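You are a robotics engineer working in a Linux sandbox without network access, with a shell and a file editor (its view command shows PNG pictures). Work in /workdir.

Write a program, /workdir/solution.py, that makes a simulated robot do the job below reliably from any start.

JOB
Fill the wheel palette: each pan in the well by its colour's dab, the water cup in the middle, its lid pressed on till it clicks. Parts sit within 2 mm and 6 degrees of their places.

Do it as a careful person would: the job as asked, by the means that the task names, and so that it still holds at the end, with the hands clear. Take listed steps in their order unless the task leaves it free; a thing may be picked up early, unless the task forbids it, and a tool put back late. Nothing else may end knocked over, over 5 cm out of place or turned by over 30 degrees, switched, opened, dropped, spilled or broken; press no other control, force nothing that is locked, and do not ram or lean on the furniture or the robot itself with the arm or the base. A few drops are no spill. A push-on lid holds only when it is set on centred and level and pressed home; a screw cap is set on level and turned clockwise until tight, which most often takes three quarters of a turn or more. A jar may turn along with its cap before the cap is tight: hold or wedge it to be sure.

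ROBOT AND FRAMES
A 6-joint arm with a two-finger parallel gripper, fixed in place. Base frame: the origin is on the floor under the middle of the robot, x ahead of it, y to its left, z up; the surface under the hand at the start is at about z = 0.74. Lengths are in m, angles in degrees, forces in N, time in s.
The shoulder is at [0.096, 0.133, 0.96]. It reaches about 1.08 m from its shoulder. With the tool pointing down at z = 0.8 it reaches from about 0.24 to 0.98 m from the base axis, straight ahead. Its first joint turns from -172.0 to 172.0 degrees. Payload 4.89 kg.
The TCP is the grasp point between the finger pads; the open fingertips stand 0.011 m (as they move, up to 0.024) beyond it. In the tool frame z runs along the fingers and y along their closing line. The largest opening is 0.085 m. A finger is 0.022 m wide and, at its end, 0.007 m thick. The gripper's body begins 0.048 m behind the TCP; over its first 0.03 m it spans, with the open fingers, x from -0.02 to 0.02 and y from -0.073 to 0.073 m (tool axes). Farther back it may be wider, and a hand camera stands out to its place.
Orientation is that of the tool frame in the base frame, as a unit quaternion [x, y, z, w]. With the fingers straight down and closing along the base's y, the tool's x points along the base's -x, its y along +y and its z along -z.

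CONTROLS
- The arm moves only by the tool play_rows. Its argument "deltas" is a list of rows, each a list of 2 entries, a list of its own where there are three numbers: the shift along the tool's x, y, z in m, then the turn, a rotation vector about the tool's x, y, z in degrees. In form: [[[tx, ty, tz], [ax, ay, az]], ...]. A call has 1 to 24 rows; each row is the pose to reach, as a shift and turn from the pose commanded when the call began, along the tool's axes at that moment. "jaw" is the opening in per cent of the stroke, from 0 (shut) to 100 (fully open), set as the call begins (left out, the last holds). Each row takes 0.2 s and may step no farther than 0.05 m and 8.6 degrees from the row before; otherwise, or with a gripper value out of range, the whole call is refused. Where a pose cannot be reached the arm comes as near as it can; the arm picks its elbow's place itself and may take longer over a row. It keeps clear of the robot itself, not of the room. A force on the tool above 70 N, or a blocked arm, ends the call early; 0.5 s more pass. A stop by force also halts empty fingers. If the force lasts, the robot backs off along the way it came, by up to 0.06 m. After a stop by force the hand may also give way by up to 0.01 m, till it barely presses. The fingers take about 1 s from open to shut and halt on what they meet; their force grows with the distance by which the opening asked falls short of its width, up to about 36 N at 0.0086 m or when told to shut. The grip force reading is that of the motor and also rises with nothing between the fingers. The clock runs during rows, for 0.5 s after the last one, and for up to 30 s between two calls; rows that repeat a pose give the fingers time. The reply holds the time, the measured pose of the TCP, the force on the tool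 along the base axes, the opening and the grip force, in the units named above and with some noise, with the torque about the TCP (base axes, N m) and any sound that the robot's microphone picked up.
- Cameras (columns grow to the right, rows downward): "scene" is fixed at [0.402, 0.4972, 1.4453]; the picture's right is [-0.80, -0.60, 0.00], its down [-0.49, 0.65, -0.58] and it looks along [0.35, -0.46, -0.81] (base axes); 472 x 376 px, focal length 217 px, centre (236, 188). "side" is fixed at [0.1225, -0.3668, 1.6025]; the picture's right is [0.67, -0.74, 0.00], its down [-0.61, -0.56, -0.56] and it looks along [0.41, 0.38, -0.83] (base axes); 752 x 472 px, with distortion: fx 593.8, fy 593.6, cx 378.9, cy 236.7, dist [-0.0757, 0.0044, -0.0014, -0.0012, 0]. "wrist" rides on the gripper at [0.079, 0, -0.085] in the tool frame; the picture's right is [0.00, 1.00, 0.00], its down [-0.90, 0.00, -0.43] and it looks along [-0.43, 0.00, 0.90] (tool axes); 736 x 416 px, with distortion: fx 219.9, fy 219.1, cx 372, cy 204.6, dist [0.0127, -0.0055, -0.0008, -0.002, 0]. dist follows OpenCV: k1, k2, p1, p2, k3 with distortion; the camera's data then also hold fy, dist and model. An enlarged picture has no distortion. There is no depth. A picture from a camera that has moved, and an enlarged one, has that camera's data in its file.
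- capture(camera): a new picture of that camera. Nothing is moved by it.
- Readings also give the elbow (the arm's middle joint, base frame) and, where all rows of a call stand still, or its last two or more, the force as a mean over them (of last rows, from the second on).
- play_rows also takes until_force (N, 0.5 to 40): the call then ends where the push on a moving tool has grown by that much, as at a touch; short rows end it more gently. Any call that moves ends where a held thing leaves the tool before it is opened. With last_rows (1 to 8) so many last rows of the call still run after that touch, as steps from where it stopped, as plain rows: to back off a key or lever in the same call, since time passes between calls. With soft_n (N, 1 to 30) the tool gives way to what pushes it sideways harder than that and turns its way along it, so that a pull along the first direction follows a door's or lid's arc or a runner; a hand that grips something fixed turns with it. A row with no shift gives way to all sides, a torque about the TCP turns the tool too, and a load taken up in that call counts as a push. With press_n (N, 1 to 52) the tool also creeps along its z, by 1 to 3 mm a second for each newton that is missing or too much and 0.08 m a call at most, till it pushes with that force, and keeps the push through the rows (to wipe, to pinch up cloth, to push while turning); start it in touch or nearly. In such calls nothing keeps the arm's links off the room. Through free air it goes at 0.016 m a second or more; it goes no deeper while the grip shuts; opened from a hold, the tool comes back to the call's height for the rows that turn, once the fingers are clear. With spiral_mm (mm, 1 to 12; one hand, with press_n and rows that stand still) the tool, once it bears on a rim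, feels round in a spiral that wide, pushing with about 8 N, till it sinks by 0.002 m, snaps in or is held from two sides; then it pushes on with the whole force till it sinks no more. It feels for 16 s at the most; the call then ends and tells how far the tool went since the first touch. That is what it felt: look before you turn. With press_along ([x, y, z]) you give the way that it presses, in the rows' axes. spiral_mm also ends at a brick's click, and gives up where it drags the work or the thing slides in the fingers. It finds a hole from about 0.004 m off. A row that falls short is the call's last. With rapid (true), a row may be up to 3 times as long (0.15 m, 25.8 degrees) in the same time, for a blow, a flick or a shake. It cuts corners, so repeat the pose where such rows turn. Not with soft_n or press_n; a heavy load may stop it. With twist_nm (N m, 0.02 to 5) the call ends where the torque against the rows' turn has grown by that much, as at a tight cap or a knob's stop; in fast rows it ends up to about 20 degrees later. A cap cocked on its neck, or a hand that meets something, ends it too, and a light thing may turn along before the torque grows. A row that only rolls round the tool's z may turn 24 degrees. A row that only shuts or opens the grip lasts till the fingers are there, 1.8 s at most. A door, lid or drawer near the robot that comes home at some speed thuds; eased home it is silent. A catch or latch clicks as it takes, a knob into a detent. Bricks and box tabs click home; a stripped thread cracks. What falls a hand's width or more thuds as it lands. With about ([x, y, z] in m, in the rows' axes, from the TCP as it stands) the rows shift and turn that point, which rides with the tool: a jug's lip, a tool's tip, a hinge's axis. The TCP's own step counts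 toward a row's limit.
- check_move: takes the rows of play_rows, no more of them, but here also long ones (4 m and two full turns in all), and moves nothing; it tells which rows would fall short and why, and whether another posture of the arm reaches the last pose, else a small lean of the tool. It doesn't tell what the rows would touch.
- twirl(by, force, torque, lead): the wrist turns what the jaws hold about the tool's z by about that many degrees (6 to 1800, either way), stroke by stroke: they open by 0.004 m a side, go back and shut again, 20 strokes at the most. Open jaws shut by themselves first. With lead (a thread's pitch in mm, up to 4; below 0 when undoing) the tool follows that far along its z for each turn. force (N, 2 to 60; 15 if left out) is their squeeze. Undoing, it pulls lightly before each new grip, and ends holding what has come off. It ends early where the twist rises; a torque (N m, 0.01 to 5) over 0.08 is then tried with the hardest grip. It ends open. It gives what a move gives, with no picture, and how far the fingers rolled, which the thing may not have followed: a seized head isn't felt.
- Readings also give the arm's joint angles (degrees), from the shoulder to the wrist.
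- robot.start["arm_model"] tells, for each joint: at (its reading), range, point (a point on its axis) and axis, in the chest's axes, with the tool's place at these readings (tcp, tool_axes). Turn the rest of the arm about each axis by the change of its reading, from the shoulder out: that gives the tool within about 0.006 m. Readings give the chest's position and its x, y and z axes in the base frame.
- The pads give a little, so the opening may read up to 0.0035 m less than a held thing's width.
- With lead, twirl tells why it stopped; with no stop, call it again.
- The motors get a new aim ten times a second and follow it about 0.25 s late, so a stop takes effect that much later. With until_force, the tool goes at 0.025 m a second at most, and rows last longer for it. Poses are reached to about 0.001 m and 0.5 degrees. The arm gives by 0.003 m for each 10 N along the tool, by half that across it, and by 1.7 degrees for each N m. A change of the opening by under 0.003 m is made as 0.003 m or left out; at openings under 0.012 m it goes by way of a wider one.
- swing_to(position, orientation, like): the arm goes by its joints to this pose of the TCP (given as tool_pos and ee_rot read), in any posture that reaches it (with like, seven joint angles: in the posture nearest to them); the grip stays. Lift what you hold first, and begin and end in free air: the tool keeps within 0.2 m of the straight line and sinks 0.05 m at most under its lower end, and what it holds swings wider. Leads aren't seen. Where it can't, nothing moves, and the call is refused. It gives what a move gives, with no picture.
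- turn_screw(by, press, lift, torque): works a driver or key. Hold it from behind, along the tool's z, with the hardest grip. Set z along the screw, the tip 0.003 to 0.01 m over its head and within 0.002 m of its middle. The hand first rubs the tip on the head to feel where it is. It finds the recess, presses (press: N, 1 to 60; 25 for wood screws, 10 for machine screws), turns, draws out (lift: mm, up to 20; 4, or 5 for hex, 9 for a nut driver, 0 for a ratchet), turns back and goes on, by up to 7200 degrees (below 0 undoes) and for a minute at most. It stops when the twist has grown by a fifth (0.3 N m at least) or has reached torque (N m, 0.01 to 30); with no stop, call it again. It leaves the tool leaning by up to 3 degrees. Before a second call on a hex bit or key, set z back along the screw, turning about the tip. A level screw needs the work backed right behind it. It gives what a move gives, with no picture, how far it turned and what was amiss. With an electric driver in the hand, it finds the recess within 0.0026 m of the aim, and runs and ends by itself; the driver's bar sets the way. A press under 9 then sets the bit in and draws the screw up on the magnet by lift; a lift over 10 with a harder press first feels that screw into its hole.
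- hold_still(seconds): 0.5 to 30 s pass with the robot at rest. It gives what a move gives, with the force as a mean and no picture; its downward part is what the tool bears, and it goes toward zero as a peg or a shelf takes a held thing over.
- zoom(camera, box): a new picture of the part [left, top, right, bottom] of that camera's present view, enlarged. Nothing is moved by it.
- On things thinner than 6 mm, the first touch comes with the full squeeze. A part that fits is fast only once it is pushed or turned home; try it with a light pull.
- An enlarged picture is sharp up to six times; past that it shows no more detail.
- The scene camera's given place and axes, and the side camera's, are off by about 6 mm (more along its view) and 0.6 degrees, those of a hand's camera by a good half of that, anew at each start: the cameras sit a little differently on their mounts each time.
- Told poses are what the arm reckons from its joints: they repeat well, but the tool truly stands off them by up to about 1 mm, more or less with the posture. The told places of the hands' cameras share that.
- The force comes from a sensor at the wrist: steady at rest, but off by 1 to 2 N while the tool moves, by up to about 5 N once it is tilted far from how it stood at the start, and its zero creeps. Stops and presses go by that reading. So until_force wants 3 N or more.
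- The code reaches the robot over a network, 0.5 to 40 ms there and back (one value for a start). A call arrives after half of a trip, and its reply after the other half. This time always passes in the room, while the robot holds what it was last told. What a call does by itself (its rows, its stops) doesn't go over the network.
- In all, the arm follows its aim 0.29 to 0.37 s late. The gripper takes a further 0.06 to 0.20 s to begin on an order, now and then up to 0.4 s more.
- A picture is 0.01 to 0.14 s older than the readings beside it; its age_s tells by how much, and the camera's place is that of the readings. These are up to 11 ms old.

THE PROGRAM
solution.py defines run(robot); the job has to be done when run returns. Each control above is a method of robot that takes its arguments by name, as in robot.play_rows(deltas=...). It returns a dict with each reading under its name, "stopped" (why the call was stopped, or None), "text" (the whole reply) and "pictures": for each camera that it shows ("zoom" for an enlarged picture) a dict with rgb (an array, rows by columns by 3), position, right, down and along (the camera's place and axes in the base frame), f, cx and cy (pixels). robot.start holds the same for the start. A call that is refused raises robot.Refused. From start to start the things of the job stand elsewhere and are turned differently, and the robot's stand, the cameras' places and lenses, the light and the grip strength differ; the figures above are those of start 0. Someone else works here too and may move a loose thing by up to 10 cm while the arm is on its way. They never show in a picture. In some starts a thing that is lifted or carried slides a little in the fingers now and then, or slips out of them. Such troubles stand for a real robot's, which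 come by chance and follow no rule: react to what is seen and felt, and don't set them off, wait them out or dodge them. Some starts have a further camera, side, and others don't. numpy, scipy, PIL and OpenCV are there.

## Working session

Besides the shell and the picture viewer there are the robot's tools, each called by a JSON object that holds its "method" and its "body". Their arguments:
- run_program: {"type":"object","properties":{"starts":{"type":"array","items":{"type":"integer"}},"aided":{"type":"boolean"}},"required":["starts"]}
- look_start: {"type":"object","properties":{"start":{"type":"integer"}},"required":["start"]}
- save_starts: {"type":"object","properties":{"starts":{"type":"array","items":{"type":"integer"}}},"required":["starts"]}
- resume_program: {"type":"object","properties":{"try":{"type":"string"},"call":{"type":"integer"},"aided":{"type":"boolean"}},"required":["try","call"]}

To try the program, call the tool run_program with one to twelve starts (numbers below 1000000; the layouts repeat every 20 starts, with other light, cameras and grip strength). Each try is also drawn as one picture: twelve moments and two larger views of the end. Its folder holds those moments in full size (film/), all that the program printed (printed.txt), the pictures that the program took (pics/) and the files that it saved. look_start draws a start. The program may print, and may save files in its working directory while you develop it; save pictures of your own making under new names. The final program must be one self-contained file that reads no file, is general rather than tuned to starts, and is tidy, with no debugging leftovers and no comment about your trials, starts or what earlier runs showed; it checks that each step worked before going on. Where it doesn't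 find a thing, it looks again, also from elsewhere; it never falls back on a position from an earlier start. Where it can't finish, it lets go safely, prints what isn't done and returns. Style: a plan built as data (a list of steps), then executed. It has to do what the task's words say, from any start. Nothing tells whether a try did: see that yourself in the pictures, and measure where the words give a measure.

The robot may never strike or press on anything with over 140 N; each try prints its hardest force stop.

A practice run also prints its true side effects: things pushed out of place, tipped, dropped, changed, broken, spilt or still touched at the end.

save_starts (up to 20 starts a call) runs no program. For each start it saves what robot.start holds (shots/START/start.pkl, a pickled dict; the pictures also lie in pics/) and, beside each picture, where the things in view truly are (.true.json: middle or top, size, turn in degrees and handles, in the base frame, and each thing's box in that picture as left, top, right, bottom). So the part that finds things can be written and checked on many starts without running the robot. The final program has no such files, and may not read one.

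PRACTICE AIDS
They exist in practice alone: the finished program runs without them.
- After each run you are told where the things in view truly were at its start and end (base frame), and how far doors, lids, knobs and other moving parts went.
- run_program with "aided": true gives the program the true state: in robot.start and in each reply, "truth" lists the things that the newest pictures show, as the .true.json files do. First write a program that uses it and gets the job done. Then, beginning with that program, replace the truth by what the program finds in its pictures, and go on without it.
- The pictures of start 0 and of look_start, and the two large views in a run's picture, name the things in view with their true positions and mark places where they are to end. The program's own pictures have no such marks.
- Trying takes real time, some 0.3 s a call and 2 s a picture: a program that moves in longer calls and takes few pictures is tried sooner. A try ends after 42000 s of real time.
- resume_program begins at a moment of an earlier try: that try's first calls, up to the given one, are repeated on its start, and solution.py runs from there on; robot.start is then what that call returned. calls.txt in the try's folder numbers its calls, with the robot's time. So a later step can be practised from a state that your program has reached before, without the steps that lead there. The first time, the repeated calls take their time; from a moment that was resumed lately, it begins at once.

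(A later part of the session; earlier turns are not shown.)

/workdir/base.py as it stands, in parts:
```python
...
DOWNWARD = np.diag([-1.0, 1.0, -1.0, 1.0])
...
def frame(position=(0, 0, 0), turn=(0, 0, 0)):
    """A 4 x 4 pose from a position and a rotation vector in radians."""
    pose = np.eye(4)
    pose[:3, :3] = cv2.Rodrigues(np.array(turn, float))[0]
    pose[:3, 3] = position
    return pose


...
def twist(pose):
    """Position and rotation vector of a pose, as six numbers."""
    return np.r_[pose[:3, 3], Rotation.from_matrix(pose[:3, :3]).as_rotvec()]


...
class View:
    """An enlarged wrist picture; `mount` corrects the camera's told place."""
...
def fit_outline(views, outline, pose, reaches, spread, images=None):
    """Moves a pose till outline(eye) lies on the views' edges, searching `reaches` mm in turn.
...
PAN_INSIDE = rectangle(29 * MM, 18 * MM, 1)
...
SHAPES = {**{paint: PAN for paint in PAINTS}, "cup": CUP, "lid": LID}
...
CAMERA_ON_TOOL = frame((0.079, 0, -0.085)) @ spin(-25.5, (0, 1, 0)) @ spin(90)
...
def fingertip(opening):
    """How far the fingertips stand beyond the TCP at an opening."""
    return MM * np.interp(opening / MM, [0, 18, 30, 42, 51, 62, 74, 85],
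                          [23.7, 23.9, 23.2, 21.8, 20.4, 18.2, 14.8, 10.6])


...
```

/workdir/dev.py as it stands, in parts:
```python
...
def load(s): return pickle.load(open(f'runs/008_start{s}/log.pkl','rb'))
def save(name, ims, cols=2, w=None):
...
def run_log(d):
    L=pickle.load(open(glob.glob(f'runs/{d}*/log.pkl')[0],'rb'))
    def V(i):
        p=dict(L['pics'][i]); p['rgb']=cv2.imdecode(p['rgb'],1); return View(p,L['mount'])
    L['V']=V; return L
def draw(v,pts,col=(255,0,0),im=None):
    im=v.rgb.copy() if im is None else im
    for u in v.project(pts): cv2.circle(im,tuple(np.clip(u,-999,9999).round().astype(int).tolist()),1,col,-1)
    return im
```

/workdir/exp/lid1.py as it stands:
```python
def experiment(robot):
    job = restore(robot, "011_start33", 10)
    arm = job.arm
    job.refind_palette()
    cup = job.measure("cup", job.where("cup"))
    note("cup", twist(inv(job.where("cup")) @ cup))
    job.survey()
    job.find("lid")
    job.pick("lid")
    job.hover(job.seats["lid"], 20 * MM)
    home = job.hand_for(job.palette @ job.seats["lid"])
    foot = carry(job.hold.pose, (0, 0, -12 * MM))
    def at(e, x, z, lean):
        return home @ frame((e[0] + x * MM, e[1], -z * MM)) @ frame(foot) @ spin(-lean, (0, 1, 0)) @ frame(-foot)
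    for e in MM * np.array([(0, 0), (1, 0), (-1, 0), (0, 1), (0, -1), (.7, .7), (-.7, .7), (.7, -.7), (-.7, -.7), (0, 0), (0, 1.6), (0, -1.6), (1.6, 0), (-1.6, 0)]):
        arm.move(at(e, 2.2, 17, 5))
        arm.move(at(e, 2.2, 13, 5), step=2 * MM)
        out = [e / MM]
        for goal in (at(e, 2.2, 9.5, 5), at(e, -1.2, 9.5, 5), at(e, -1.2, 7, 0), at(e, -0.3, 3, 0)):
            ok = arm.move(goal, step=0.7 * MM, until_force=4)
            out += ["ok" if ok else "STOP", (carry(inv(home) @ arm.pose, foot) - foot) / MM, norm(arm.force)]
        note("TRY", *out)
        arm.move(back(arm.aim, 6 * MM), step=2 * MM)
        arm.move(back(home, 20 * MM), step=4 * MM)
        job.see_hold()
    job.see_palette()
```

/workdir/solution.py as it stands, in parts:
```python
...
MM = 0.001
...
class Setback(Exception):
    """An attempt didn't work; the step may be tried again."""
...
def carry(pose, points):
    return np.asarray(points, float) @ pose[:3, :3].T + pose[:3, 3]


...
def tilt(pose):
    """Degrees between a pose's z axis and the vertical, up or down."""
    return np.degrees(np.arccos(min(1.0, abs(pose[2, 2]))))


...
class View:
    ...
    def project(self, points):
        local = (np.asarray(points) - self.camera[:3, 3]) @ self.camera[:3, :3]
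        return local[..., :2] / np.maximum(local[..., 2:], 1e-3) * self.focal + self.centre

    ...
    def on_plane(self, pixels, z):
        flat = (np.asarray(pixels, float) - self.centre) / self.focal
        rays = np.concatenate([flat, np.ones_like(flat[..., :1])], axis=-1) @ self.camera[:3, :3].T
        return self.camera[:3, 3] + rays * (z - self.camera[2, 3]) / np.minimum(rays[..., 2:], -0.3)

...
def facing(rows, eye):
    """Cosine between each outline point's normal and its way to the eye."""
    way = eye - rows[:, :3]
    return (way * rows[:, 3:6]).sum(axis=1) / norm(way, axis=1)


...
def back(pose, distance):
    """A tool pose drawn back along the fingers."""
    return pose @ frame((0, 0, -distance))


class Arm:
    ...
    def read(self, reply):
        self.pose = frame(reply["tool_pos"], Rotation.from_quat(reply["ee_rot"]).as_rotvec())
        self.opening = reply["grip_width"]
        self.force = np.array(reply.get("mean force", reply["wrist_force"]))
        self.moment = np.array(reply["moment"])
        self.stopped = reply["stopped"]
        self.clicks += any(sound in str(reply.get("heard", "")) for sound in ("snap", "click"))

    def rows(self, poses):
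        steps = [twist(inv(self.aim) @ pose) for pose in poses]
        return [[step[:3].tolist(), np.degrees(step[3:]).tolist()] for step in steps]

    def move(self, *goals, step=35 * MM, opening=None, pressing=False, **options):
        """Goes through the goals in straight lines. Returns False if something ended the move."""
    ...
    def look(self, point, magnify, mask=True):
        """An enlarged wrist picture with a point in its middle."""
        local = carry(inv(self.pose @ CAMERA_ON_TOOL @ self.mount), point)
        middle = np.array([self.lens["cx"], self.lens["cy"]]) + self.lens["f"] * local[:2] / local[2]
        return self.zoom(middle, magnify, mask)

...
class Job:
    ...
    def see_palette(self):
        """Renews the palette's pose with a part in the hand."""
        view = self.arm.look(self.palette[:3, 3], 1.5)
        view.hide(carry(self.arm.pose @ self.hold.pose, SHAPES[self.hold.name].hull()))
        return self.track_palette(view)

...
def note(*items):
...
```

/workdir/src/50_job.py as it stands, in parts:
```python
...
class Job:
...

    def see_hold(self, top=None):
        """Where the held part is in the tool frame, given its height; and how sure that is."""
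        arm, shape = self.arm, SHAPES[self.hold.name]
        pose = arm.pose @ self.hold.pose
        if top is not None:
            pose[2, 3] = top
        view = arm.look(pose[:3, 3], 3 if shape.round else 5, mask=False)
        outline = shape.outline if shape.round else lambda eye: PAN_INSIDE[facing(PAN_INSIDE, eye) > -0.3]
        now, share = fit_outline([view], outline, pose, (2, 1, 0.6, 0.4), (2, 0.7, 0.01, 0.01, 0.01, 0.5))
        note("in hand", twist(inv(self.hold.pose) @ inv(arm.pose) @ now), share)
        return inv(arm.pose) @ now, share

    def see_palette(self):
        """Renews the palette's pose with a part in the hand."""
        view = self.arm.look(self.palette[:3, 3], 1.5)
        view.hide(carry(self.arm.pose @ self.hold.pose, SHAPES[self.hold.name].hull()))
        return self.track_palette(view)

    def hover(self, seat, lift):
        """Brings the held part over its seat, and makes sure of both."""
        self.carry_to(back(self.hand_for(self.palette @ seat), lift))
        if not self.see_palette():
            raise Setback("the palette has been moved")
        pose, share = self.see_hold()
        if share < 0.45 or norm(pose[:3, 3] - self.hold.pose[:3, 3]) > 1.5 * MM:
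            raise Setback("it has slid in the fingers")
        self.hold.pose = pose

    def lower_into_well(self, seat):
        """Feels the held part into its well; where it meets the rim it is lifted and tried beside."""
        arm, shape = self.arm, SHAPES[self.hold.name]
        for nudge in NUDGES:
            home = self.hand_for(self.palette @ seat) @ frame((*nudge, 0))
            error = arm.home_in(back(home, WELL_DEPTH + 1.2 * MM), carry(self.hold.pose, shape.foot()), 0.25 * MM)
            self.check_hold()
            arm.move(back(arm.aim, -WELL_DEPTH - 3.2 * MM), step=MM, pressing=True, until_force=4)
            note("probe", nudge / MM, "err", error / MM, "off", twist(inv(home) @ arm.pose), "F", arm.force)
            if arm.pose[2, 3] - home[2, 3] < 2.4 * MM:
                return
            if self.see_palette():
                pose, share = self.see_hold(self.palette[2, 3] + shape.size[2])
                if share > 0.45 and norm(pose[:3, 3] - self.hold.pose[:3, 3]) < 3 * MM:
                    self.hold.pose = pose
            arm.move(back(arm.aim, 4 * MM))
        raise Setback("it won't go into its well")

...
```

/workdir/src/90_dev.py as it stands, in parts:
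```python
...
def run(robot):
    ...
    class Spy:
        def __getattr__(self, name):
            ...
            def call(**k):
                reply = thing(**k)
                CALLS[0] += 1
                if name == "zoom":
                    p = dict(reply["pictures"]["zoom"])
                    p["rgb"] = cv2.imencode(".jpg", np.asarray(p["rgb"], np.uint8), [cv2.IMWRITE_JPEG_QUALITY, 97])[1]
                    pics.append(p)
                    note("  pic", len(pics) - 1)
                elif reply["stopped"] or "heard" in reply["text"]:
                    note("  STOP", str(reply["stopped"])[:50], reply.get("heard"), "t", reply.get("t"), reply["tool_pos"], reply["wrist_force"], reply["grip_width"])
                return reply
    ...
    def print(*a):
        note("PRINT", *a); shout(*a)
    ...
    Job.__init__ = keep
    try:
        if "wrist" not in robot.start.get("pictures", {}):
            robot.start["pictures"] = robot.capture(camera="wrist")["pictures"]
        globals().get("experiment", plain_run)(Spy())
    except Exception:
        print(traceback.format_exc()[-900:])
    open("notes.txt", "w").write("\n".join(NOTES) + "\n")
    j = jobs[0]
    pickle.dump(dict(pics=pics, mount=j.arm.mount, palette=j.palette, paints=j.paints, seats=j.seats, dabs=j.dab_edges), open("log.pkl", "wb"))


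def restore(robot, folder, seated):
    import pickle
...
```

{"method": "resume_program", "body": {"try": "011_start33", "call": 354}}

```text
start 33: the program ran to its end; ended at 707 s after 157 calls; force stops 0; side effects: paint lid is still touched; picture: runs/014_start33/film.png
truly, at the start (base frame, m): red watercolour pan middle [0.531, 0.138, 0.754], turned 137.0 degrees; orange watercolour pan middle [0.584, -0.303, 0.754], turned 132.0 degrees; yellow watercolour pan middle [0.727, 0.261, 0.754], turned -119.0 degrees; green watercolour pan middle [0.591, -0.152, 0.754], turned -169.0 degrees; teal watercolour pan middle [0.677, 0.176, 0.754], turned 78.0 degrees; blue watercolour pan middle [0.614, 0.247, 0.754], turned 80.0 degrees; purple watercolour pan middle [0.57, -0.217, 0.754], turned 98.0 degrees; pink watercolour pan middle [0.53, 0.27, 0.754], turned -121.0 degrees; brown watercolour pan middle [0.644, 0.121, 0.754], turned -1.0 degrees; water cup middle [0.704, -0.202, 0.768], turned 14.0 degrees; cup lid middle [0.69, -0.341, 0.752], turned 121.0 degrees
truly, at the end (base frame, m): red watercolour pan middle [0.702, -0.024, 0.762], turned 180.0 degrees; orange watercolour pan middle [0.687, -0.064, 0.762], turned 140.0 degrees; yellow watercolour pan middle [0.65, -0.085, 0.762], turned 100.0 degrees; green watercolour pan middle [0.609, -0.077, 0.762], turned -120.0 degrees; teal watercolour pan middle [0.581, -0.045, 0.762], turned 20.0 degrees; blue watercolour pan middle [0.581, -0.003, 0.762], turned -20.0 degrees; purple watercolour pan middle [0.609, 0.03, 0.762], turned 120.0 degrees; pink watercolour pan middle [0.651, 0.038, 0.762], turned -100.0 degrees; brown watercolour pan middle [0.687, 0.016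, 0.762], turned 40.0 degrees; water cup middle [0.64, -0.024, 0.776], turned 20.0 degrees; cup lid middle [0.639, -0.024, 0.812], turned -159.0 degrees; wheel palette middle [0.639, -0.024, 0.754], turned -90.0 degrees; palette project board middle [0.644, -0.024, 0.744], turned -90.0 degrees; palette leaflet middle [0.888, 0.007, 0.873], turned -90.0 degrees
```

```bash
cd /workdir; grep -E "^(TRY|in hand|cup|track)" runs/014*/notes.txt | cut -c1-200
```

```text
track [0.17 0.04 -0.16 -0.05 0.01 0.01] 1.000  #2
cup [-0.70 0.16 -0.55 -0.00 -0.01 0.02]  #8
track [-0.36 -0.02 0.19 0.02 0.01 -0.01] 1.000  #28
in hand [0.81 -0.73 0.00 -0.00 -0.00 -0.00] 0.867  #29
TRY [0.00 0.00] ok [2.61 0.07 -9.64] 1.448 ok [-1.26 -0.47 -9.06] 1.052 ok [-1.01 0.02 -6.59] 1.087 ok [-1.03 0.12 -3.69] 1.558  #35
in hand [-0.08 -0.20 0.00 -0.00 -0.00 -0.00] 0.900  #38
TRY [1.00 0.00] ok [3.09 0.32 -9.85] 1.203 ok [0.26 -0.63 -9.06] 1.121 STOP [0.21 -0.14 -9.08] 4.600 ok [0.34 -0.17 -2.98] 2.140  #44
in hand [-0.06 0.02 0.00 -0.00 -0.00 -0.00] 0.483  #47
TRY [-1.00 0.00] ok [0.97 -0.12 -9.47] 1.228 ok [-1.98 -0.33 -9.26] 1.174 ok [-2.27 -0.50 -6.79] 1.301 ok [-1.41 0.38 -3.69] 2.333  #53
in hand [-0.15 0.09 0.00 -0.00 -0.00 -0.00] 0.567  #56
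TRY [0.00 1.00] ok [2.57 1.07 -9.75] 1.387 STOP [1.42 1.02 -9.94] 1.237 STOP [0.91 0.93 -9.75] 3.367 STOP [1.51 1.03 -9.63] 2.025  #62
in hand [-0.04 0.22 0.00 -0.00 -0.00 -0.00] 0.617  #65
TRY [0.00 -1.00] STOP [2.26 -1.07 -10.64] 4.344 STOP [1.16 -1.11 -10.94] 0.707 STOP [1.27 -1.22 -10.58] 1.536 STOP [1.44 -0.87 -10.36] 1.709  #71
in hand [-0.07 -0.04 0.00 -0.00 -0.00 -0.00] 0.567  #74
TRY [0.70 0.70] ok [3.30 0.72 -9.43] 1.370 ok [-0.62 0.96 -9.57] 0.727 ok [-0.19 0.34 -6.59] 0.861 ok [0.12 1.27 -3.49] 2.001  #80
in hand [0.15 -0.14 0.00 -0.00 -0.00 -0.00] 0.600  #83
TRY [-0.70 0.70] ok [1.10 0.69 -9.54] 1.119 ok [-1.81 0.64 -9.47] 0.452 ok [-1.64 0.91 -6.39] 1.130 ok [-0.99 0.72 -3.59] 2.177  #89
in hand [0.25 -0.10 0.00 -0.00 -0.00 -0.00] 0.567  #92
TRY [0.70 -0.70] ok [2.77 -0.71 -8.96] 1.045 ok [-0.38 -0.68 -9.06] 0.863 ok [-0.77 -1.02 -6.99] 0.755 ok [0.42 -1.01 -3.38] 1.135  #98
in hand [0.16 -0.04 0.00 -0.00 -0.00 -0.00] 0.567  #101
TRY [-0.70 -0.70] ok [1.68 -0.71 -9.56] 1.165 ok [-1.85 -0.51 -9.37] 0.410 ok [-1.72 -0.55 -7.59] 0.829 ok [-1.19 -0.50 -3.19] 1.679  #107
in hand [0.20 0.16 0.00 -0.00 -0.00 -0.00] 0.600  #110
TRY [0.00 0.00] ok [2.20 0.09 -9.84] 0.660 ok [-0.94 -0.69 -9.95] 3.500 STOP [-2.04 -0.19 -10.13] 1.345 ok [-0.36 -0.78 -2.89] 1.916  #116
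in hand [-0.06 0.21 0.00 -0.00 -0.00 -0.00] 0.517  #119
TRY [0.00 1.60] STOP [2.32 1.10 -10.75] 4.128 STOP [0.83 0.97 -11.46] 1.241 STOP [0.50 1.73 -9.82] 2.258 STOP [0.65 1.68 -9.70] 2.064  #125
in hand [0.06 0.18 0.00 -0.00 -0.00 -0.00] 0.867  #128
TRY [0.00 -1.60] ok [2.21 -1.13 -9.74] 1.182 STOP [0.49 -1.57 -9.95] 1.020 STOP [0.41 -1.25 -9.80] 0.943 STOP [0.92 -1.27 -9.45] 1.456  #134
in hand [-0.15 0.27 -0.00 0.00 -0.00 -0.00] 0.833  #137
TRY [1.60 0.00] ok [4.00 0.14 -9.54] 1.459 ok [0.89 0.07 -9.55] 0.450 STOP [-0.07 -0.33 -9.11] 1.432 ok [1.12 0.10 -2.58] 1.297  #143
in hand [-0.10 -0.18 0.00 -0.00 -0.00 -0.00] 0.883  #146
TRY [-1.60 0.00] ok [0.42 0.34 -9.26] 1.513 ok [-3.05 0.44 -9.37] 0.816 ok [-2.62 0.01 -7.19] 0.988 ok [-2.23 -0.10 -3.19] 1.017  #152
in hand [0.00 -0.18 0.00 -0.00 -0.00 -0.00] 0.900  #155
track [0.47 0.13 0.04 -0.00 0.00 0.03] 1.000  #156
```

```bash
cd /workdir; python - <<'EOF'
s=open('exp/lid1.py').read()
a=s.index('    for e in MM')
s=s[:a]+'''    for lean, off in ((8, 3), (5, 2.2)):
      for e in MM * np.array([(0, 1), (0, -1), (0, 1.5), (0, -1.5), (1, 1), (-1, -1), (1, -1), (0, 0)]):
        arm.move(at(e, off, 17, lean))
        arm.move(at(e, off, 13, lean), step=2 * MM)
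        out = [lean, e / MM]
        def say(ok):
            out.extend(["ok" if ok else "STOP", (carry(inv(home) @ arm.pose, foot) - foot) / MM, norm(arm.force)])
        say(arm.move(at(e, off, 9, lean), step=0.7 * MM, until_force=3))
        z = -(carry(inv(home) @ arm.pose, foot) - foot)[2] / MM - 0.3
        say(arm.move(at(e, -1.2, z, lean), step=0.7 * MM, pressing=True))
        say(arm.move(at(e, -1.2, 7.5, 0), step=0.4 * MM, until_force=6))
        say(arm.move(at(e, -0.3, 3, 0), step=0.7 * MM, until_force=4))
        note("TRY", *out)
        arm.move(back(arm.aim, 6 * MM), step=2 * MM)
        arm.move(back(home, 20 * MM), step=4 * MM)
    job.see_palette()
'''
open('exp/lid2.py','w').write(s)
EOF
cat src/*.py exp/lid2.py > solution.py
```

```text
(no output)
```

{"method": "resume_program", "body": {"try": "011_start33", "call": 354}}

```text
start 33: the program ran to its end; ended at 501 s after 30 calls; force stops 0; side effects: paint lid is still touched; picture: runs/015_start33/film.png
truly, at the start (base frame, m): red watercolour pan middle [0.531, 0.138, 0.754], turned 137.0 degrees; orange watercolour pan middle [0.584, -0.303, 0.754], turned 132.0 degrees; yellow watercolour pan middle [0.727, 0.261, 0.754], turned -119.0 degrees; green watercolour pan middle [0.591, -0.152, 0.754], turned -169.0 degrees; teal watercolour pan middle [0.677, 0.176, 0.754], turned 78.0 degrees; blue watercolour pan middle [0.614, 0.247, 0.754], turned 80.0 degrees; purple watercolour pan middle [0.57, -0.217, 0.754], turned 98.0 degrees; pink watercolour pan middle [0.53, 0.27, 0.754], turned -121.0 degrees; brown watercolour pan middle [0.644, 0.121, 0.754], turned -1.0 degrees; water cup middle [0.704, -0.202, 0.768], turned 14.0 degrees; cup lid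 middle [0.69, -0.341, 0.752], turned 121.0 degrees
truly, at the end (base frame, m): red watercolour pan middle [0.701, -0.024, 0.762], turned 180.0 degrees; orange watercolour pan middle [0.687, -0.064, 0.762], turned 140.0 degrees; yellow watercolour pan middle [0.65, -0.085, 0.762], turned 100.0 degrees; green watercolour pan middle [0.608, -0.078, 0.762], turned -120.0 degrees; teal watercolour pan middle [0.581, -0.045, 0.762], turned 20.0 degrees; blue watercolour pan middle [0.581, -0.003, 0.762], turned -20.0 degrees; purple watercolour pan middle [0.608, 0.029, 0.762], turned 120.0 degrees; pink watercolour pan middle [0.65, 0.037, 0.762], turned -100.0 degrees; brown watercolour pan middle [0.687, 0.016, 0.762], turned 40.0 degrees; water cup middle [0.639, -0.024, 0.776], turned 14.0 degrees; cup lid middle [0.642, -0.023, 0.812], turned -161.0 degrees; wheel palette middle [0.639, -0.024, 0.754], turned -90.0 degrees; palette project board middle [0.644, -0.024, 0.744], turned -90.0 degrees; palette leaflet middle [0.888, 0.007, 0.873], turned -90.0 degrees
Traceback (most recent call last):
  File "solution.py", line 1088, in run
    globals().get("experiment", plain_run)(Spy())
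    ~~~~~~~~~~~~~~~~~~~~~~~~~~~~~~~~~~~~~~^^^^^^^
  File "solution.py", line 1115, in experiment
    job.hover(job.seats["lid"], 20 * MM)
    ~~~~~~~~~^^^^^^^^^^^^^^^^^^^^^^^^^^^
  File "solution.py", line 884, in hover
    raise Setback("it has slid in the fingers")
<run_path>.Setback: it has slid in the fingers
```

```bash
cd /workdir; grep -E "^(TRY|in hand|cup|track)" runs/015*/notes.txt | cut -c1-200
```

```text
track [0.13 0.15 -0.29 -0.05 0.02 -0.01] 1.000  #2
cup [-0.55 -0.11 -0.48 -0.00 -0.01 0.04]  #8
track [-0.10 -0.17 0.29 0.02 0.00 -0.02] 1.000  #28
in hand [1.13 -1.35 0.00 -0.00 -0.00 -0.00] 0.817  #29
```

```bash
cd /workdir; cat > hand.py <<'EOF'
from dev import *
def hands(pattern):
    for f in sorted(glob.glob(f'runs/{pattern}/notes.txt')):
        lines=open(f).read().split('\n'); r=f.split('/')[1]; L=run_log(r); fresh=False
        for i,l in enumerate(lines):
            if l.startswith('grip'): name=l.split()[1]; w=float(l.split()[4]); fresh=True
            if l.startswith('  pic'): p=int(l.split()[1])
            if l.startswith('in hand') and fresh:
                fresh=False
                v=L['V'](p); tool=v.told@inv(CAMERA_ON_TOOL)
                yield r,name,w,v,tool,l
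EOF
cat > t17.py <<'EOF'
from hand import *
np.set_printoptions(precision=2,suppress=True,linewidth=170)
R=[];ims=[]
for r,n,w,v,tool,l in hands('011_*'):
    sh=SHAPES[n]
    if sh.round or w>0.025: continue
    pose=tool@inv(frame((0,0,fingertip(w)-sh.grip_depth))@DOWNWARD)
    img=60*np.log(v.white+6)
    q,s=fit_outline([v],lambda e:PAN_INSIDE,pose,(2,1,.6,.4),(2,.7,.01,.01,.01,.5),[img])
    q2,s2=fit_outline([v],lambda e:PAN_INSIDE,q,(1,.6,.4),(3,.7,3,.01,8,.5),[img])
    R.append(np.r_[twist(inv(pose)@q)[:2]/MM,s,twist(inv(pose)@q2)[:3]/MM,np.degrees(twist(inv(pose)@q2)[4]),s2])
    if len(R) in (2,3,70): ims.append(draw(v,carry(q,PAN_INSIDE[:,:3]))[:,200:540])
print(len(R)); print(np.percentile(R,[0,5,25,50,75,95,100],axis=0))
save('a',ims,3,500)
EOF
python t17.py
```

```text
74
[[-3.52 -0.55  0.12 -2.18 -0.76 -7.59 -4.85  0.31]
 [-3.25 -0.46  0.27 -0.5  -0.73 -5.77 -3.93  0.49]
 [-2.49 -0.25  0.31  0.24 -0.23 -5.47 -2.66  0.59]
 [ 0.01  0.17  0.38  2.65 -0.07 -5.14 -1.38  0.66]
 [ 0.55  0.37  0.5   4.16  0.07 -4.94 -0.55  0.97]
 [ 1.72  0.49  0.6   5.42  0.17 -2.88  0.16  1.  ]
 [ 2.63  0.51  0.69  7.4   0.76  3.35  1.65  1.  ]]
```

View /workdir/v/a.png

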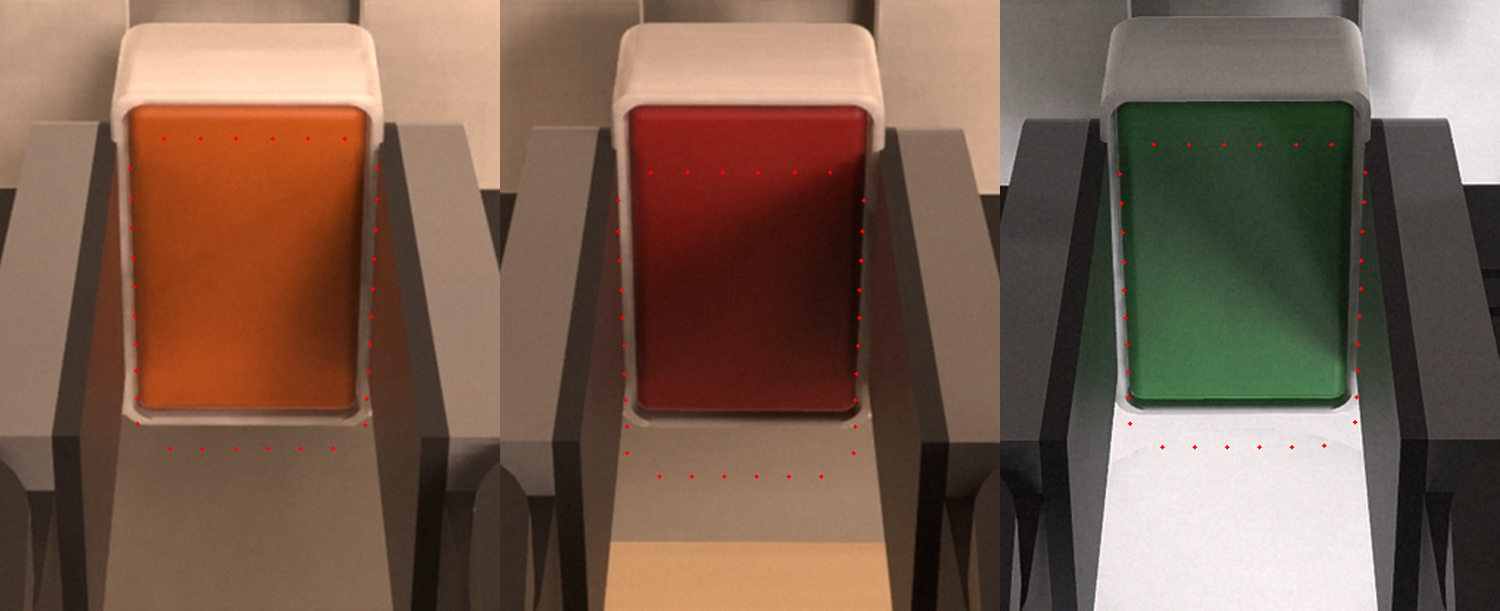

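```bash
cd /workdir; cat > t18.py <<'EOF'
from hand import *
np.set_printoptions(precision=2,suppress=True,linewidth=170)
for s in (0,3,9,13):
    S=pickle.load(open(f'shots/{s}/start.pkl','rb'))
    T=frame(S['tool_pos'],Rotation.from_quat(S['ee_rot']).as_rotvec()); v=View(S['pictures']['wrist'],np.eye(4))
    print(twist(inv(T@CAMERA_ON_TOOL)@v.told)*[1e3,1e3,1e3,57.3,57.3,57.3], v.focal, v.centre)
for k,(r,n,w,v,tool,l) in enumerate(hands('011_start33')):
    print(n,twist(tool@DOWNWARD)*[1e3,1e3,1e3,57.3,57.3,57.3],v.focal,v.centre)
    if k>2: break
EOF
python t18.py
```

```text
[ 0.17  0.56 -0.89  0.01  0.09 -0.02] 219.9 [371.5 204.1]
[-0.38  2.99 -0.46  0.04 -0.03 -0.01] 219.9 [371.5 204.1]
[ 0.05  3.08 -0.58 -0.05 -0.02  0.07] 219.9 [371.5 204.1]
[ 0.55  2.72 -0.59  0.04 -0.04  0.02] 219.9 [371.5 204.1]
yellow [650.76 -85.25 804.39  -0.22   0.29 -79.9 ] 1097.0 [365.2 -48.2]
orange [688.79 -64.38 803.     0.31  -0.11 -40.16] 1097.0 [365.2 -50.8]
red [703.32 -24.05 802.41  -0.04  -0.08  -0.43] 1095.9 [365.2 -46. ]
blue [582.69  -2.99 804.28  -0.    -0.28 -19.92] 1095.9 [365.2 -43. ]
```

```bash
cd /workdir; cat > t17.py <<'EOF'
from hand import *
from collections import defaultdict
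np.set_printoptions(precision=2,suppress=True,linewidth=170)
R=defaultdict(list)
for r,n,w,v,tool,l in hands('011_*'):
    sh=SHAPES[n]
    if sh.round or w>0.025: continue
    pose=tool@inv(frame((0,0,fingertip(w)-sh.grip_depth))@DOWNWARD)@frame((0,0,-0.004))
    img=60*np.log(v.white+6)
    q2,s2=fit_outline([v],lambda e:PAN_INSIDE,pose,(5,3,2,1,.6,.4),(3,3,3,.01,8,.5),[img])
    q3,s3=fit_outline([v],lambda e:PAN_INSIDE,q2,(1,.6,.4),(3,3,3,.01,8,.5))
    R[r].append(np.r_[twist(inv(pose)@q2)[:3]/MM,np.degrees(twist(inv(pose)@q2)[4]),s2,twist(inv(pose)@q3)[:3]/MM,np.degrees(twist(inv(pose)@q3)[4]),s3])
for r,A in R.items():
    A=np.array(A); print(r,np.median(A,0),'\n     sd',A.std(0),'min',A[:,[4,9]].min(0))
EOF
python t17.py
```

```text
011_start23 [ 0.54  0.08 -1.53 -2.93  0.97  0.26  0.07 -1.07 -2.99  0.97] 
     sd [0.41 0.01 0.47 0.9  0.02 0.37 0.01 0.48 0.83 0.01] min [0.94 0.94]
011_start28 [ 0.1  -0.18 -1.11 -2.7   1.    0.12 -0.18 -0.96 -2.97  0.94] 
     sd [0.18 0.01 0.28 1.11 0.01 0.27 0.02 0.39 0.75 0.04] min [0.97 0.84]
011_start29 [-0.1   0.02 -1.38 -2.27  0.97 -0.06  0.01 -1.08 -3.19  0.94] 
     sd [0.44 0.01 0.27 1.54 0.03 0.51 0.07 0.77 0.91 0.04] min [0.91 0.88]
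011_start30 [ 0.32  0.16 -1.15 -2.53  1.    0.16  0.16 -0.93 -2.94  0.97] 
     sd [0.41 0.01 0.81 1.53 0.01 0.43 0.03 0.95 1.13 0.05] min [0.97 0.81]
011_start31 [-0.01 -0.25 -1.54 -2.52  0.97 -0.21 -0.26 -1.27 -2.66  0.94] 
     sd [0.52 0.01 0.65 0.92 0.01 0.47 0.01 0.59 1.02 0.03] min [0.97 0.88]
011_start33 [ 0.16 -0.12 -1.34 -2.51  0.97  0.13 -0.12 -1.21 -2.88  0.94] 
     sd [0.64 0.   0.67 0.91 0.04 1.03 0.07 1.15 1.23 0.05] min [0.88 0.81]
011_start35 [ 0.1  -0.07 -1.39 -2.72  0.97  0.13 -0.08 -1.05 -3.22  0.97] 
     sd [0.42 0.01 1.15 1.28 0.02 0.41 0.01 1.16 1.04 0.03] min [0.97 0.88]
011_start36 [-0.18 -0.73 -1.04 -2.53  0.98 -0.3  -0.73 -0.81 -2.88  0.94] 
     sd [0.4  0.01 0.28 0.89 0.05 0.35 0.02 0.33 0.74 0.04] min [0.81 0.84]
```

```bash
cd /workdir; python - <<'EOF'
J='src/50_job.py'
s=open(J).read()
a=s.index('    def see_hold'); b=s.index('    def see_palette')
s=s[:a]+'''    def see_hold(self, top=None):
        """Renews the held part's place in the fingers from a picture, given its height if that was felt."""
        arm, shape = self.arm, SHAPES[self.hold.name]
        pose = arm.pose @ self.hold.pose
        if top is not None:
            pose[2, 3] = top
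        view = arm.look(pose[:3, 3], 3 if shape.round else 5, mask=False)
        image = [60 * np.log(view.white + 6)]
        free, share = fit_outline([view], shape.outline, pose, (5, 3, 2, 1, 0.6), (3, 3, 2, 4, 4, 1), image)
        pose[:3, 3] = view.on_plane(view.project(free[:3, 3]), pose[2, 3])
        outline = shape.outline if shape.round else lambda eye: PAN_INSIDE[facing(PAN_INSIDE, eye) > -0.3]
        pose, _ = fit_outline([view], outline, pose, (1, 0.6, 0.4), (1, 1, 0.01, 0.01, 0.01, 0.5), image)
        slid = norm(carry(inv(self.hold.pose) @ inv(arm.pose), pose[:3, 3]))
        note("in hand", twist(inv(self.hold.pose) @ inv(arm.pose) @ pose), share, "free", twist(inv(pose) @ free))
        if share < 0.5 or slid > 4.5 * MM or tilt(inv(pose) @ free) > 9:
            raise Setback("it has slid in the fingers")
        self.hold.pose = inv(arm.pose) @ pose

'''+s[b:]
def sub(a,b):
    global s
    assert s.count(a)==1,a; s=s.replace(a,b)
sub('''        pose, share = self.see_hold()
        if share < 0.45 or norm(pose[:3, 3] - self.hold.pose[:3, 3]) > 1.5 * MM:
            raise Setback("it has slid in the fingers")
        self.hold.pose = pose
''','''        self.see_hold()
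''')
sub('''                pose, share = self.see_hold(self.palette[2, 3] + shape.size[2])
                if share > 0.45 and norm(pose[:3, 3] - self.hold.pose[:3, 3]) < 3 * MM:
                    self.hold.pose = pose
''','''                self.see_hold(self.palette[2, 3] + shape.size[2])
''')
open(J,'w').write(s)
s=open('src/90_dev.py').read()
sub('''                    pics.append(p)
''','''                    j = jobs[0]
                    p["state"] = dict(tool=j.arm.pose, opening=j.arm.opening, palette=j.palette, board=j.board, seated=dict(j.seated), places=dict(j.places),
                                      hold=j.hold and (j.hold.name, j.hold.pose))
                    pics.append(p)
''')
open('src/90_dev.py','w').write(s)
EOF
cat src/*.py exp/lid2.py > solution.py
```

```text
(no output)
```

{"method": "resume_program", "body": {"try": "011_start33", "call": 354}}

```text
start 33: the program ran to its end; ended at 750 s after 159 calls; force stops 0; side effects: paint lid is still touched; picture: runs/016_start33/film.png
truly, at the start (base frame, m): red watercolour pan middle [0.531, 0.138, 0.754], turned 137.0 degrees; orange watercolour pan middle [0.584, -0.303, 0.754], turned 132.0 degrees; yellow watercolour pan middle [0.727, 0.261, 0.754], turned -119.0 degrees; green watercolour pan middle [0.591, -0.152, 0.754], turned -169.0 degrees; teal watercolour pan middle [0.677, 0.176, 0.754], turned 78.0 degrees; blue watercolour pan middle [0.614, 0.247, 0.754], turned 80.0 degrees; purple watercolour pan middle [0.57, -0.217, 0.754], turned 98.0 degrees; pink watercolour pan middle [0.53, 0.27, 0.754], turned -121.0 degrees; brown watercolour pan middle [0.644, 0.121, 0.754], turned -1.0 degrees; water cup middle [0.704, -0.202, 0.768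], turned 14.0 degrees; cup lid middle [0.69, -0.341, 0.752], turned 121.0 degrees
truly, at the end (base frame, m): red watercolour pan middle [0.702, -0.024, 0.762], turned 180.0 degrees; orange watercolour pan middle [0.688, -0.064, 0.762], turned 140.0 degrees; yellow watercolour pan middle [0.651, -0.085, 0.762], turned 100.0 degrees; green watercolour pan middle [0.61, -0.077, 0.762], turned -120.0 degrees; teal watercolour pan middle [0.582, -0.045, 0.762], turned 20.0 degrees; blue watercolour pan middle [0.582, -0.003, 0.762], turned -20.0 degrees; purple watercolour pan middle [0.609, 0.029, 0.762], turned 120.0 degrees; pink watercolour pan middle [0.651, 0.037, 0.762], turned -100.0 degrees; brown watercolour pan middle [0.688, 0.016, 0.762], turned 40.0 degrees; water cup middle [0.64, -0.023, 0.776], turned 20.0 degrees; cup lid middle [0.638, -0.024, 0.812], turned -159.0 degrees; wheel palette middle [0.64, -0.024, 0.754], turned -90.0 degrees; palette project board middle [0.644, -0.024, 0.744], turned -90.0 degrees; palette leaflet middle [0.888, 0.007, 0.873], turned -90.0 degrees
```

```bash
cd /workdir; grep -E "^(TRY|in hand|cup|track)" runs/016*/notes.txt | cut -c1-200
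```

```text
track [0.18 -0.04 -0.30 -0.05 0.01 0.01] 1.000  #2
cup [-0.59 0.14 -0.49 -0.00 -0.01 0.02]  #8
track [-0.15 -0.01 0.43 0.02 0.01 -0.01] 1.000  #28
in hand [1.03 -1.43 -0.00 -0.00 -0.00 -0.00] 0.833 free [-0.29 0.63 0.13 -1.47 -0.79 0.00]  #29
TRY 8 [0.00 1.00] ok [3.13 0.75 -9.71] 0.945 ok [-1.29 0.87 -9.70] 0.648 ok [-0.40 0.95 -7.97] 1.532 ok [-0.60 1.13 -2.97] 1.118  #35
TRY 8 [0.00 -1.00] STOP [3.00 -0.62 -9.40] 2.161 ok [-0.68 -0.94 -10.19] 3.139 ok [-0.97 0.10 -9.28] 6.178 STOP [-0.63 -0.32 -9.38] 3.079  #43
TRY 8 [0.00 1.50] ok [2.72 0.97 -9.71] 1.371 ok [-1.00 0.89 -10.69] 4.257 ok [-1.28 0.58 -9.68] 6.079 STOP [-1.60 0.80 -9.88] 3.209  #51
TRY 8 [0.00 -1.50] ok [2.60 -1.05 -9.49] 1.998 ok [-0.31 -1.05 -10.19] 3.732 ok [-1.04 -0.86 -9.48] 6.670 STOP [-0.74 -0.78 -9.09] 1.241  #59
TRY 8 [1.00 1.00] ok [3.89 0.72 -9.60] 1.451 ok [0.25 1.00 -10.69] 3.864 ok [-0.16 1.07 -9.48] 5.942 STOP [-0.18 1.37 -9.68] 2.441  #67
TRY 8 [-1.00 -1.00] ok [1.63 -0.95 -9.30] 1.304 ok [-1.90 -0.76 -9.99] 3.809 ok [-2.06 -1.20 -7.17] 1.887 ok [-0.87 -0.90 -3.17] 1.200  #75
TRY 8 [1.00 -1.00] ok [4.01 -1.28 -9.41] 0.979 ok [-0.10 -0.74 -9.39] 0.673 STOP [-0.41 -0.50 -9.20] 5.413 ok [0.25 -1.05 -3.08] 1.877  #83
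TRY 8 [0.00 0.00] ok [2.98 -0.42 -8.92] 0.932 ok [-0.89 -0.40 -9.49] 3.060 ok [-0.93 0.16 -9.48] 5.965 STOP [-1.08 0.24 -9.58] 2.140  #91
TRY 5 [0.00 1.00] ok [2.50 0.64 -9.09] 2.255 ok [-0.63 0.22 -9.57] 4.547 ok [-0.85 0.42 -9.28] 5.923 STOP [-0.95 0.36 -9.38] 1.487  #99
TRY 5 [0.00 -1.00] ok [1.93 -0.86 -8.98] 1.486 ok [-0.24 -0.76 -9.28] 4.429 ok [-0.51 -0.56 -9.18] 5.863 STOP [-0.47 -0.51 -9.17] 1.972  #107
TRY 5 [0.00 1.50] STOP [2.27 1.63 -10.20] 4.153 ok [-1.00 1.14 -10.19] 0.731 ok [-1.29 0.83 -9.38] 5.634 STOP [-1.32 0.67 -9.48] 2.390  #115
TRY 5 [0.00 -1.50] ok [2.06 -1.19 -9.29] 1.603 ok [-0.20 -1.14 -9.78] 4.037 ok [-0.53 -0.82 -8.98] 6.186 STOP [-0.69 -0.79 -8.98] 1.530  #123
TRY 5 [1.00 1.00] ok [3.05 0.64 -9.29] 1.435 ok [0.33 0.74 -9.57] 3.826 ok [-0.18 1.42 -9.38] 6.007 STOP [-0.21 1.16 -9.58] 1.703  #131
TRY 5 [-1.00 -1.00] ok [1.03 -1.53 -9.18] 1.784 ok [-1.20 -0.14 -9.27] 4.964 ok [-1.81 0.02 -8.78] 6.395 STOP [-2.17 -0.41 -8.79] 2.064  #139
TRY 5 [1.00 -1.00] ok [2.81 -1.20 -8.70] 1.560 ok [-0.04 -0.67 -9.30] 3.829 ok [0.31 -0.79 -8.98] 3.269 STOP [0.21 -0.70 -8.98] 1.972  #147
TRY 5 [0.00 0.00] ok [2.37 -0.17 -9.38] 1.148 ok [-1.14 -0.17 -9.07] 0.708 ok [-0.90 0.40 -6.87] 1.497 ok [-0.30 -0.05 -3.17] 1.514  #155
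track [1.20 0.17 -0.23 -0.00 0.00 0.03] 1.000  #158
```

```bash
cd /workdir; python - <<'EOF'
s=open('exp/lid1.py').read()
a=s.index('    for e in MM')
s=s[:a]+'''    for e in MM * np.array([(0, 1), (0, -1), (1, 0), (-1, 0), (0, 0), (1.2, 1.2), (-1.2, -1.2), (0, 2), (2, 0), (-2, 0), (0, -2)]):
        arm.move(at(e, 0, 16, 0))
        arm.move(at(e, 0, 12, 0), step=2 * MM)
        out = [e / MM]
        def say(ok):
            out.extend(["ok" if ok else "STOP", (carry(inv(home) @ arm.pose, foot) - foot) / MM, norm(arm.force)])
        r = robot.play_rows(deltas=arm.rows([arm.aim] * 4), press_n=6, spiral_mm=3)
        arm.read(r); arm.aim = arm.pose
        say(True)
        note("TRY", *out, r["t"], r["stopped"], r.get("heard"))
        if e[1] == MM: note("TEXT", r["text"][:700].replace("\\n", " | "))
        arm.move(back(arm.aim, 6 * MM), step=2 * MM)
        arm.move(back(home, 20 * MM), step=4 * MM)
        try: job.see_hold()
        except Setback: pass
    job.see_palette()
'''
open('exp/lid3.py','w').write(s)
EOF
cat src/*.py exp/lid3.py > solution.py
```

```text
(no output)
```

{"method": "resume_program", "body": {"try": "011_start33", "call": 354}}

```text
start 33: the program ran to its end; ended at 705 s after 97 calls; force stops 0; side effects: paint lid is still touched; picture: runs/017_start33/film.png
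truly, at the start (base frame, m): red watercolour pan middle [0.531, 0.138, 0.754], turned 137.0 degrees; orange watercolour pan middle [0.584, -0.303, 0.754], turned 132.0 degrees; yellow watercolour pan middle [0.727, 0.261, 0.754], turned -119.0 degrees; green watercolour pan middle [0.591, -0.152, 0.754], turned -169.0 degrees; teal watercolour pan middle [0.677, 0.176, 0.754], turned 78.0 degrees; blue watercolour pan middle [0.614, 0.247, 0.754], turned 80.0 degrees; purple watercolour pan middle [0.57, -0.217, 0.754], turned 98.0 degrees; pink watercolour pan middle [0.53, 0.27, 0.754], turned -121.0 degrees; brown watercolour pan middle [0.644, 0.121, 0.754], turned -1.0 degrees; water cup middle [0.704, -0.202, 0.768], turned 14.0 degrees; cup lid middle [0.69, -0.341, 0.752], turned 121.0 degrees
truly, at the end (base frame, m): red watercolour pan middle [0.702, -0.024, 0.762], turned 180.0 degrees; orange watercolour pan middle [0.688, -0.064, 0.762], turned 140.0 degrees; yellow watercolour pan middle [0.651, -0.085, 0.762], turned 100.0 degrees; green watercolour pan middle [0.609, -0.078, 0.762], turned -120.0 degrees; teal watercolour pan middle [0.582, -0.045, 0.762], turned 20.0 degrees; blue watercolour pan middle [0.582, -0.003, 0.762], turned -20.0 degrees; purple watercolour pan middle [0.609, 0.029, 0.762], turned 120.0 degrees; pink watercolour pan middle [0.651, 0.037, 0.762], turned -100.0 degrees; brown watercolour pan middle [0.688, 0.016, 0.762], turned 40.0 degrees; water cup middle [0.64, -0.024, 0.776], turned 76.0 degrees; cup lid middle [0.639, -0.026, 0.814], turned -151.0 degrees; wheel palette middle [0.64, -0.024, 0.754], turned -90.0 degrees; palette project board middle [0.644, -0.024, 0.744], turned -90.0 degrees; palette leaflet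 middle [0.888, 0.007, 0.873], turned -90.0 degrees
```

```bash
cd /workdir; grep -E "^(TRY|in hand|cup|track|TEXT)" runs/017*/notes.txt | cut -c1-330
```

```text
track [0.14 -0.03 -0.29 -0.05 0.01 0.01] 1.000  #2
cup [-0.48 0.06 -0.50 -0.00 -0.01 0.02]  #8
track [-0.21 -0.13 0.21 0.02 0.01 0.00] 1.000  #28
in hand [1.08 -1.25 0.00 -0.00 -0.00 -0.00] 0.900 free [-0.29 0.62 0.34 -0.92 -0.74 0.00]  #29
TRY [0.00 1.00] ok [0.50 -0.22 -1.05] 5.941 513.200 stopped in row 4: it sank and bears again, or is held from two sides; the commanded pose is now the measured one None  #32
TEXT t: 513.2 | tool_pos: [0.6371, -0.0247, 0.8123] | ee_rot: [-0.038, 0.999, 0.003, 0.014] | wrist_force: [1.4, 0.3, 2.5] | mean force: [1.34, -0.74, 5.74] | moment: [-0.01, 0.09, 0.02] | grip_width: 0.0507 | finger_force: 27.5 | joint angles: [-16.2, 26.5, 0.0, 110.8, 138.7, 89.2, -20.5] | elbow: [0.244, -0.0459, 1.34] | joint
in hand [0.02 0.23 -0.00 0.00 0.00 -0.00] 0.917 free [-0.04 -0.12 0.24 1.09 -0.02 0.00]  #35
TRY [0.00 -1.00] ok [-1.28 1.02 -1.00] 5.607 525.700 stopped in row 4: it sank and bears again, or is held from two sides; the commanded pose is now the measured one None  #38
in hand [-0.30 0.04 0.00 0.00 -0.00 0.00] 0.983 free [-0.09 0.01 0.23 0.76 -0.18 0.00]  #41
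TRY [1.00 0.00] ok [-0.18 1.45 -0.49] 6.233 544.000 stopped in row 4: it sank and bears again, or is held from two sides; the commanded pose is now the measured one None  #44
in hand [0.26 -0.24 0.00 -0.00 -0.00 -0.00] 0.983 free [-0.14 0.38 0.70 -0.50 -0.55 0.00]  #47
TRY [-1.00 0.00] ok [-1.14 -2.03 -1.12] 5.874 562.100 stopped in row 4: it sank and bears again, or is held from two sides; the commanded pose is now the measured one None  #50
in hand [-0.19 -0.28 0.00 -0.00 -0.00 -0.00] 0.950 free [-0.06 0.65 1.11 0.79 -0.19 0.00]  #53
TRY [0.00 0.00] ok [-1.86 0.16 -0.19] 5.946 576.700 stopped in row 4: it sank and bears again, or is held from two sides; the commanded pose is now the measured one None  #56
in hand [-0.02 0.27 0.00 -0.00 0.00 -0.00] 0.917 free [-0.08 0.57 1.03 -0.65 -0.51 0.00]  #59
TRY [1.20 1.20] ok [-1.29 0.50 0.11] 6.232 595.200 stopped in row 4: it sank and bears again, or is held from two sides; the commanded pose is now the measured one None  #62
in hand [0.45 -0.24 -0.00 0.00 -0.00 -0.00] 0.950 free [-0.25 0.73 1.54 -0.74 -0.13 -0.00]  #65
TRY [-1.20 -1.20] ok [-3.48 0.54 -0.10] 6.240 614.100 stopped in row 4: it sank and bears again, or is held from two sides; the commanded pose is now the measured one None  #68
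in hand [-0.36 -0.41 0.00 0.00 -0.00 -0.00] 0.967 free [-0.05 0.79 1.64 2.21 0.48 0.00]  #71
TRY [0.00 2.00] ok [0.57 2.13 0.41] 6.078 634.400 stopped in row 4: it sank and bears again, or is held from two sides; the commanded pose is now the measured one None  #74
in hand [0.10 0.37 -0.00 0.00 0.00 -0.00] 0.933 free [-0.30 1.15 2.23 -3.48 -0.86 0.00]  #77
TRY [2.00 0.00] ok [-1.16 -0.83 1.40] 6.032 651.900 stopped in row 4: it sank and bears again, or is held from two sides; the commanded pose is now the measured one None  #80
in hand [0.06 -0.58 -0.00 0.00 0.00 -0.00] 0.933 free [-0.26 1.36 2.97 -1.36 -0.36 -0.00]  #83
TRY [-2.00 0.00] ok [-2.31 -0.84 1.99] 6.142 677.000 None None  #86
in hand [0.73 -1.33 0.00 0.00 0.00 -0.00] 0.883 free [-0.87 2.56 2.94 1.19 0.41 0.00]  #89
TRY [0.00 -2.00] ok [-2.39 -1.80 -6.72] 6.576 701.300 None None  #92
in hand [-0.93 1.28 -0.00 0.00 0.00 -0.00] 0.900 free [-0.16 1.59 3.20 -1.22 -0.86 0.00]  #95
track [1.09 0.24 -0.04 0.01 -0.01 0.02] 1.000  #96
```

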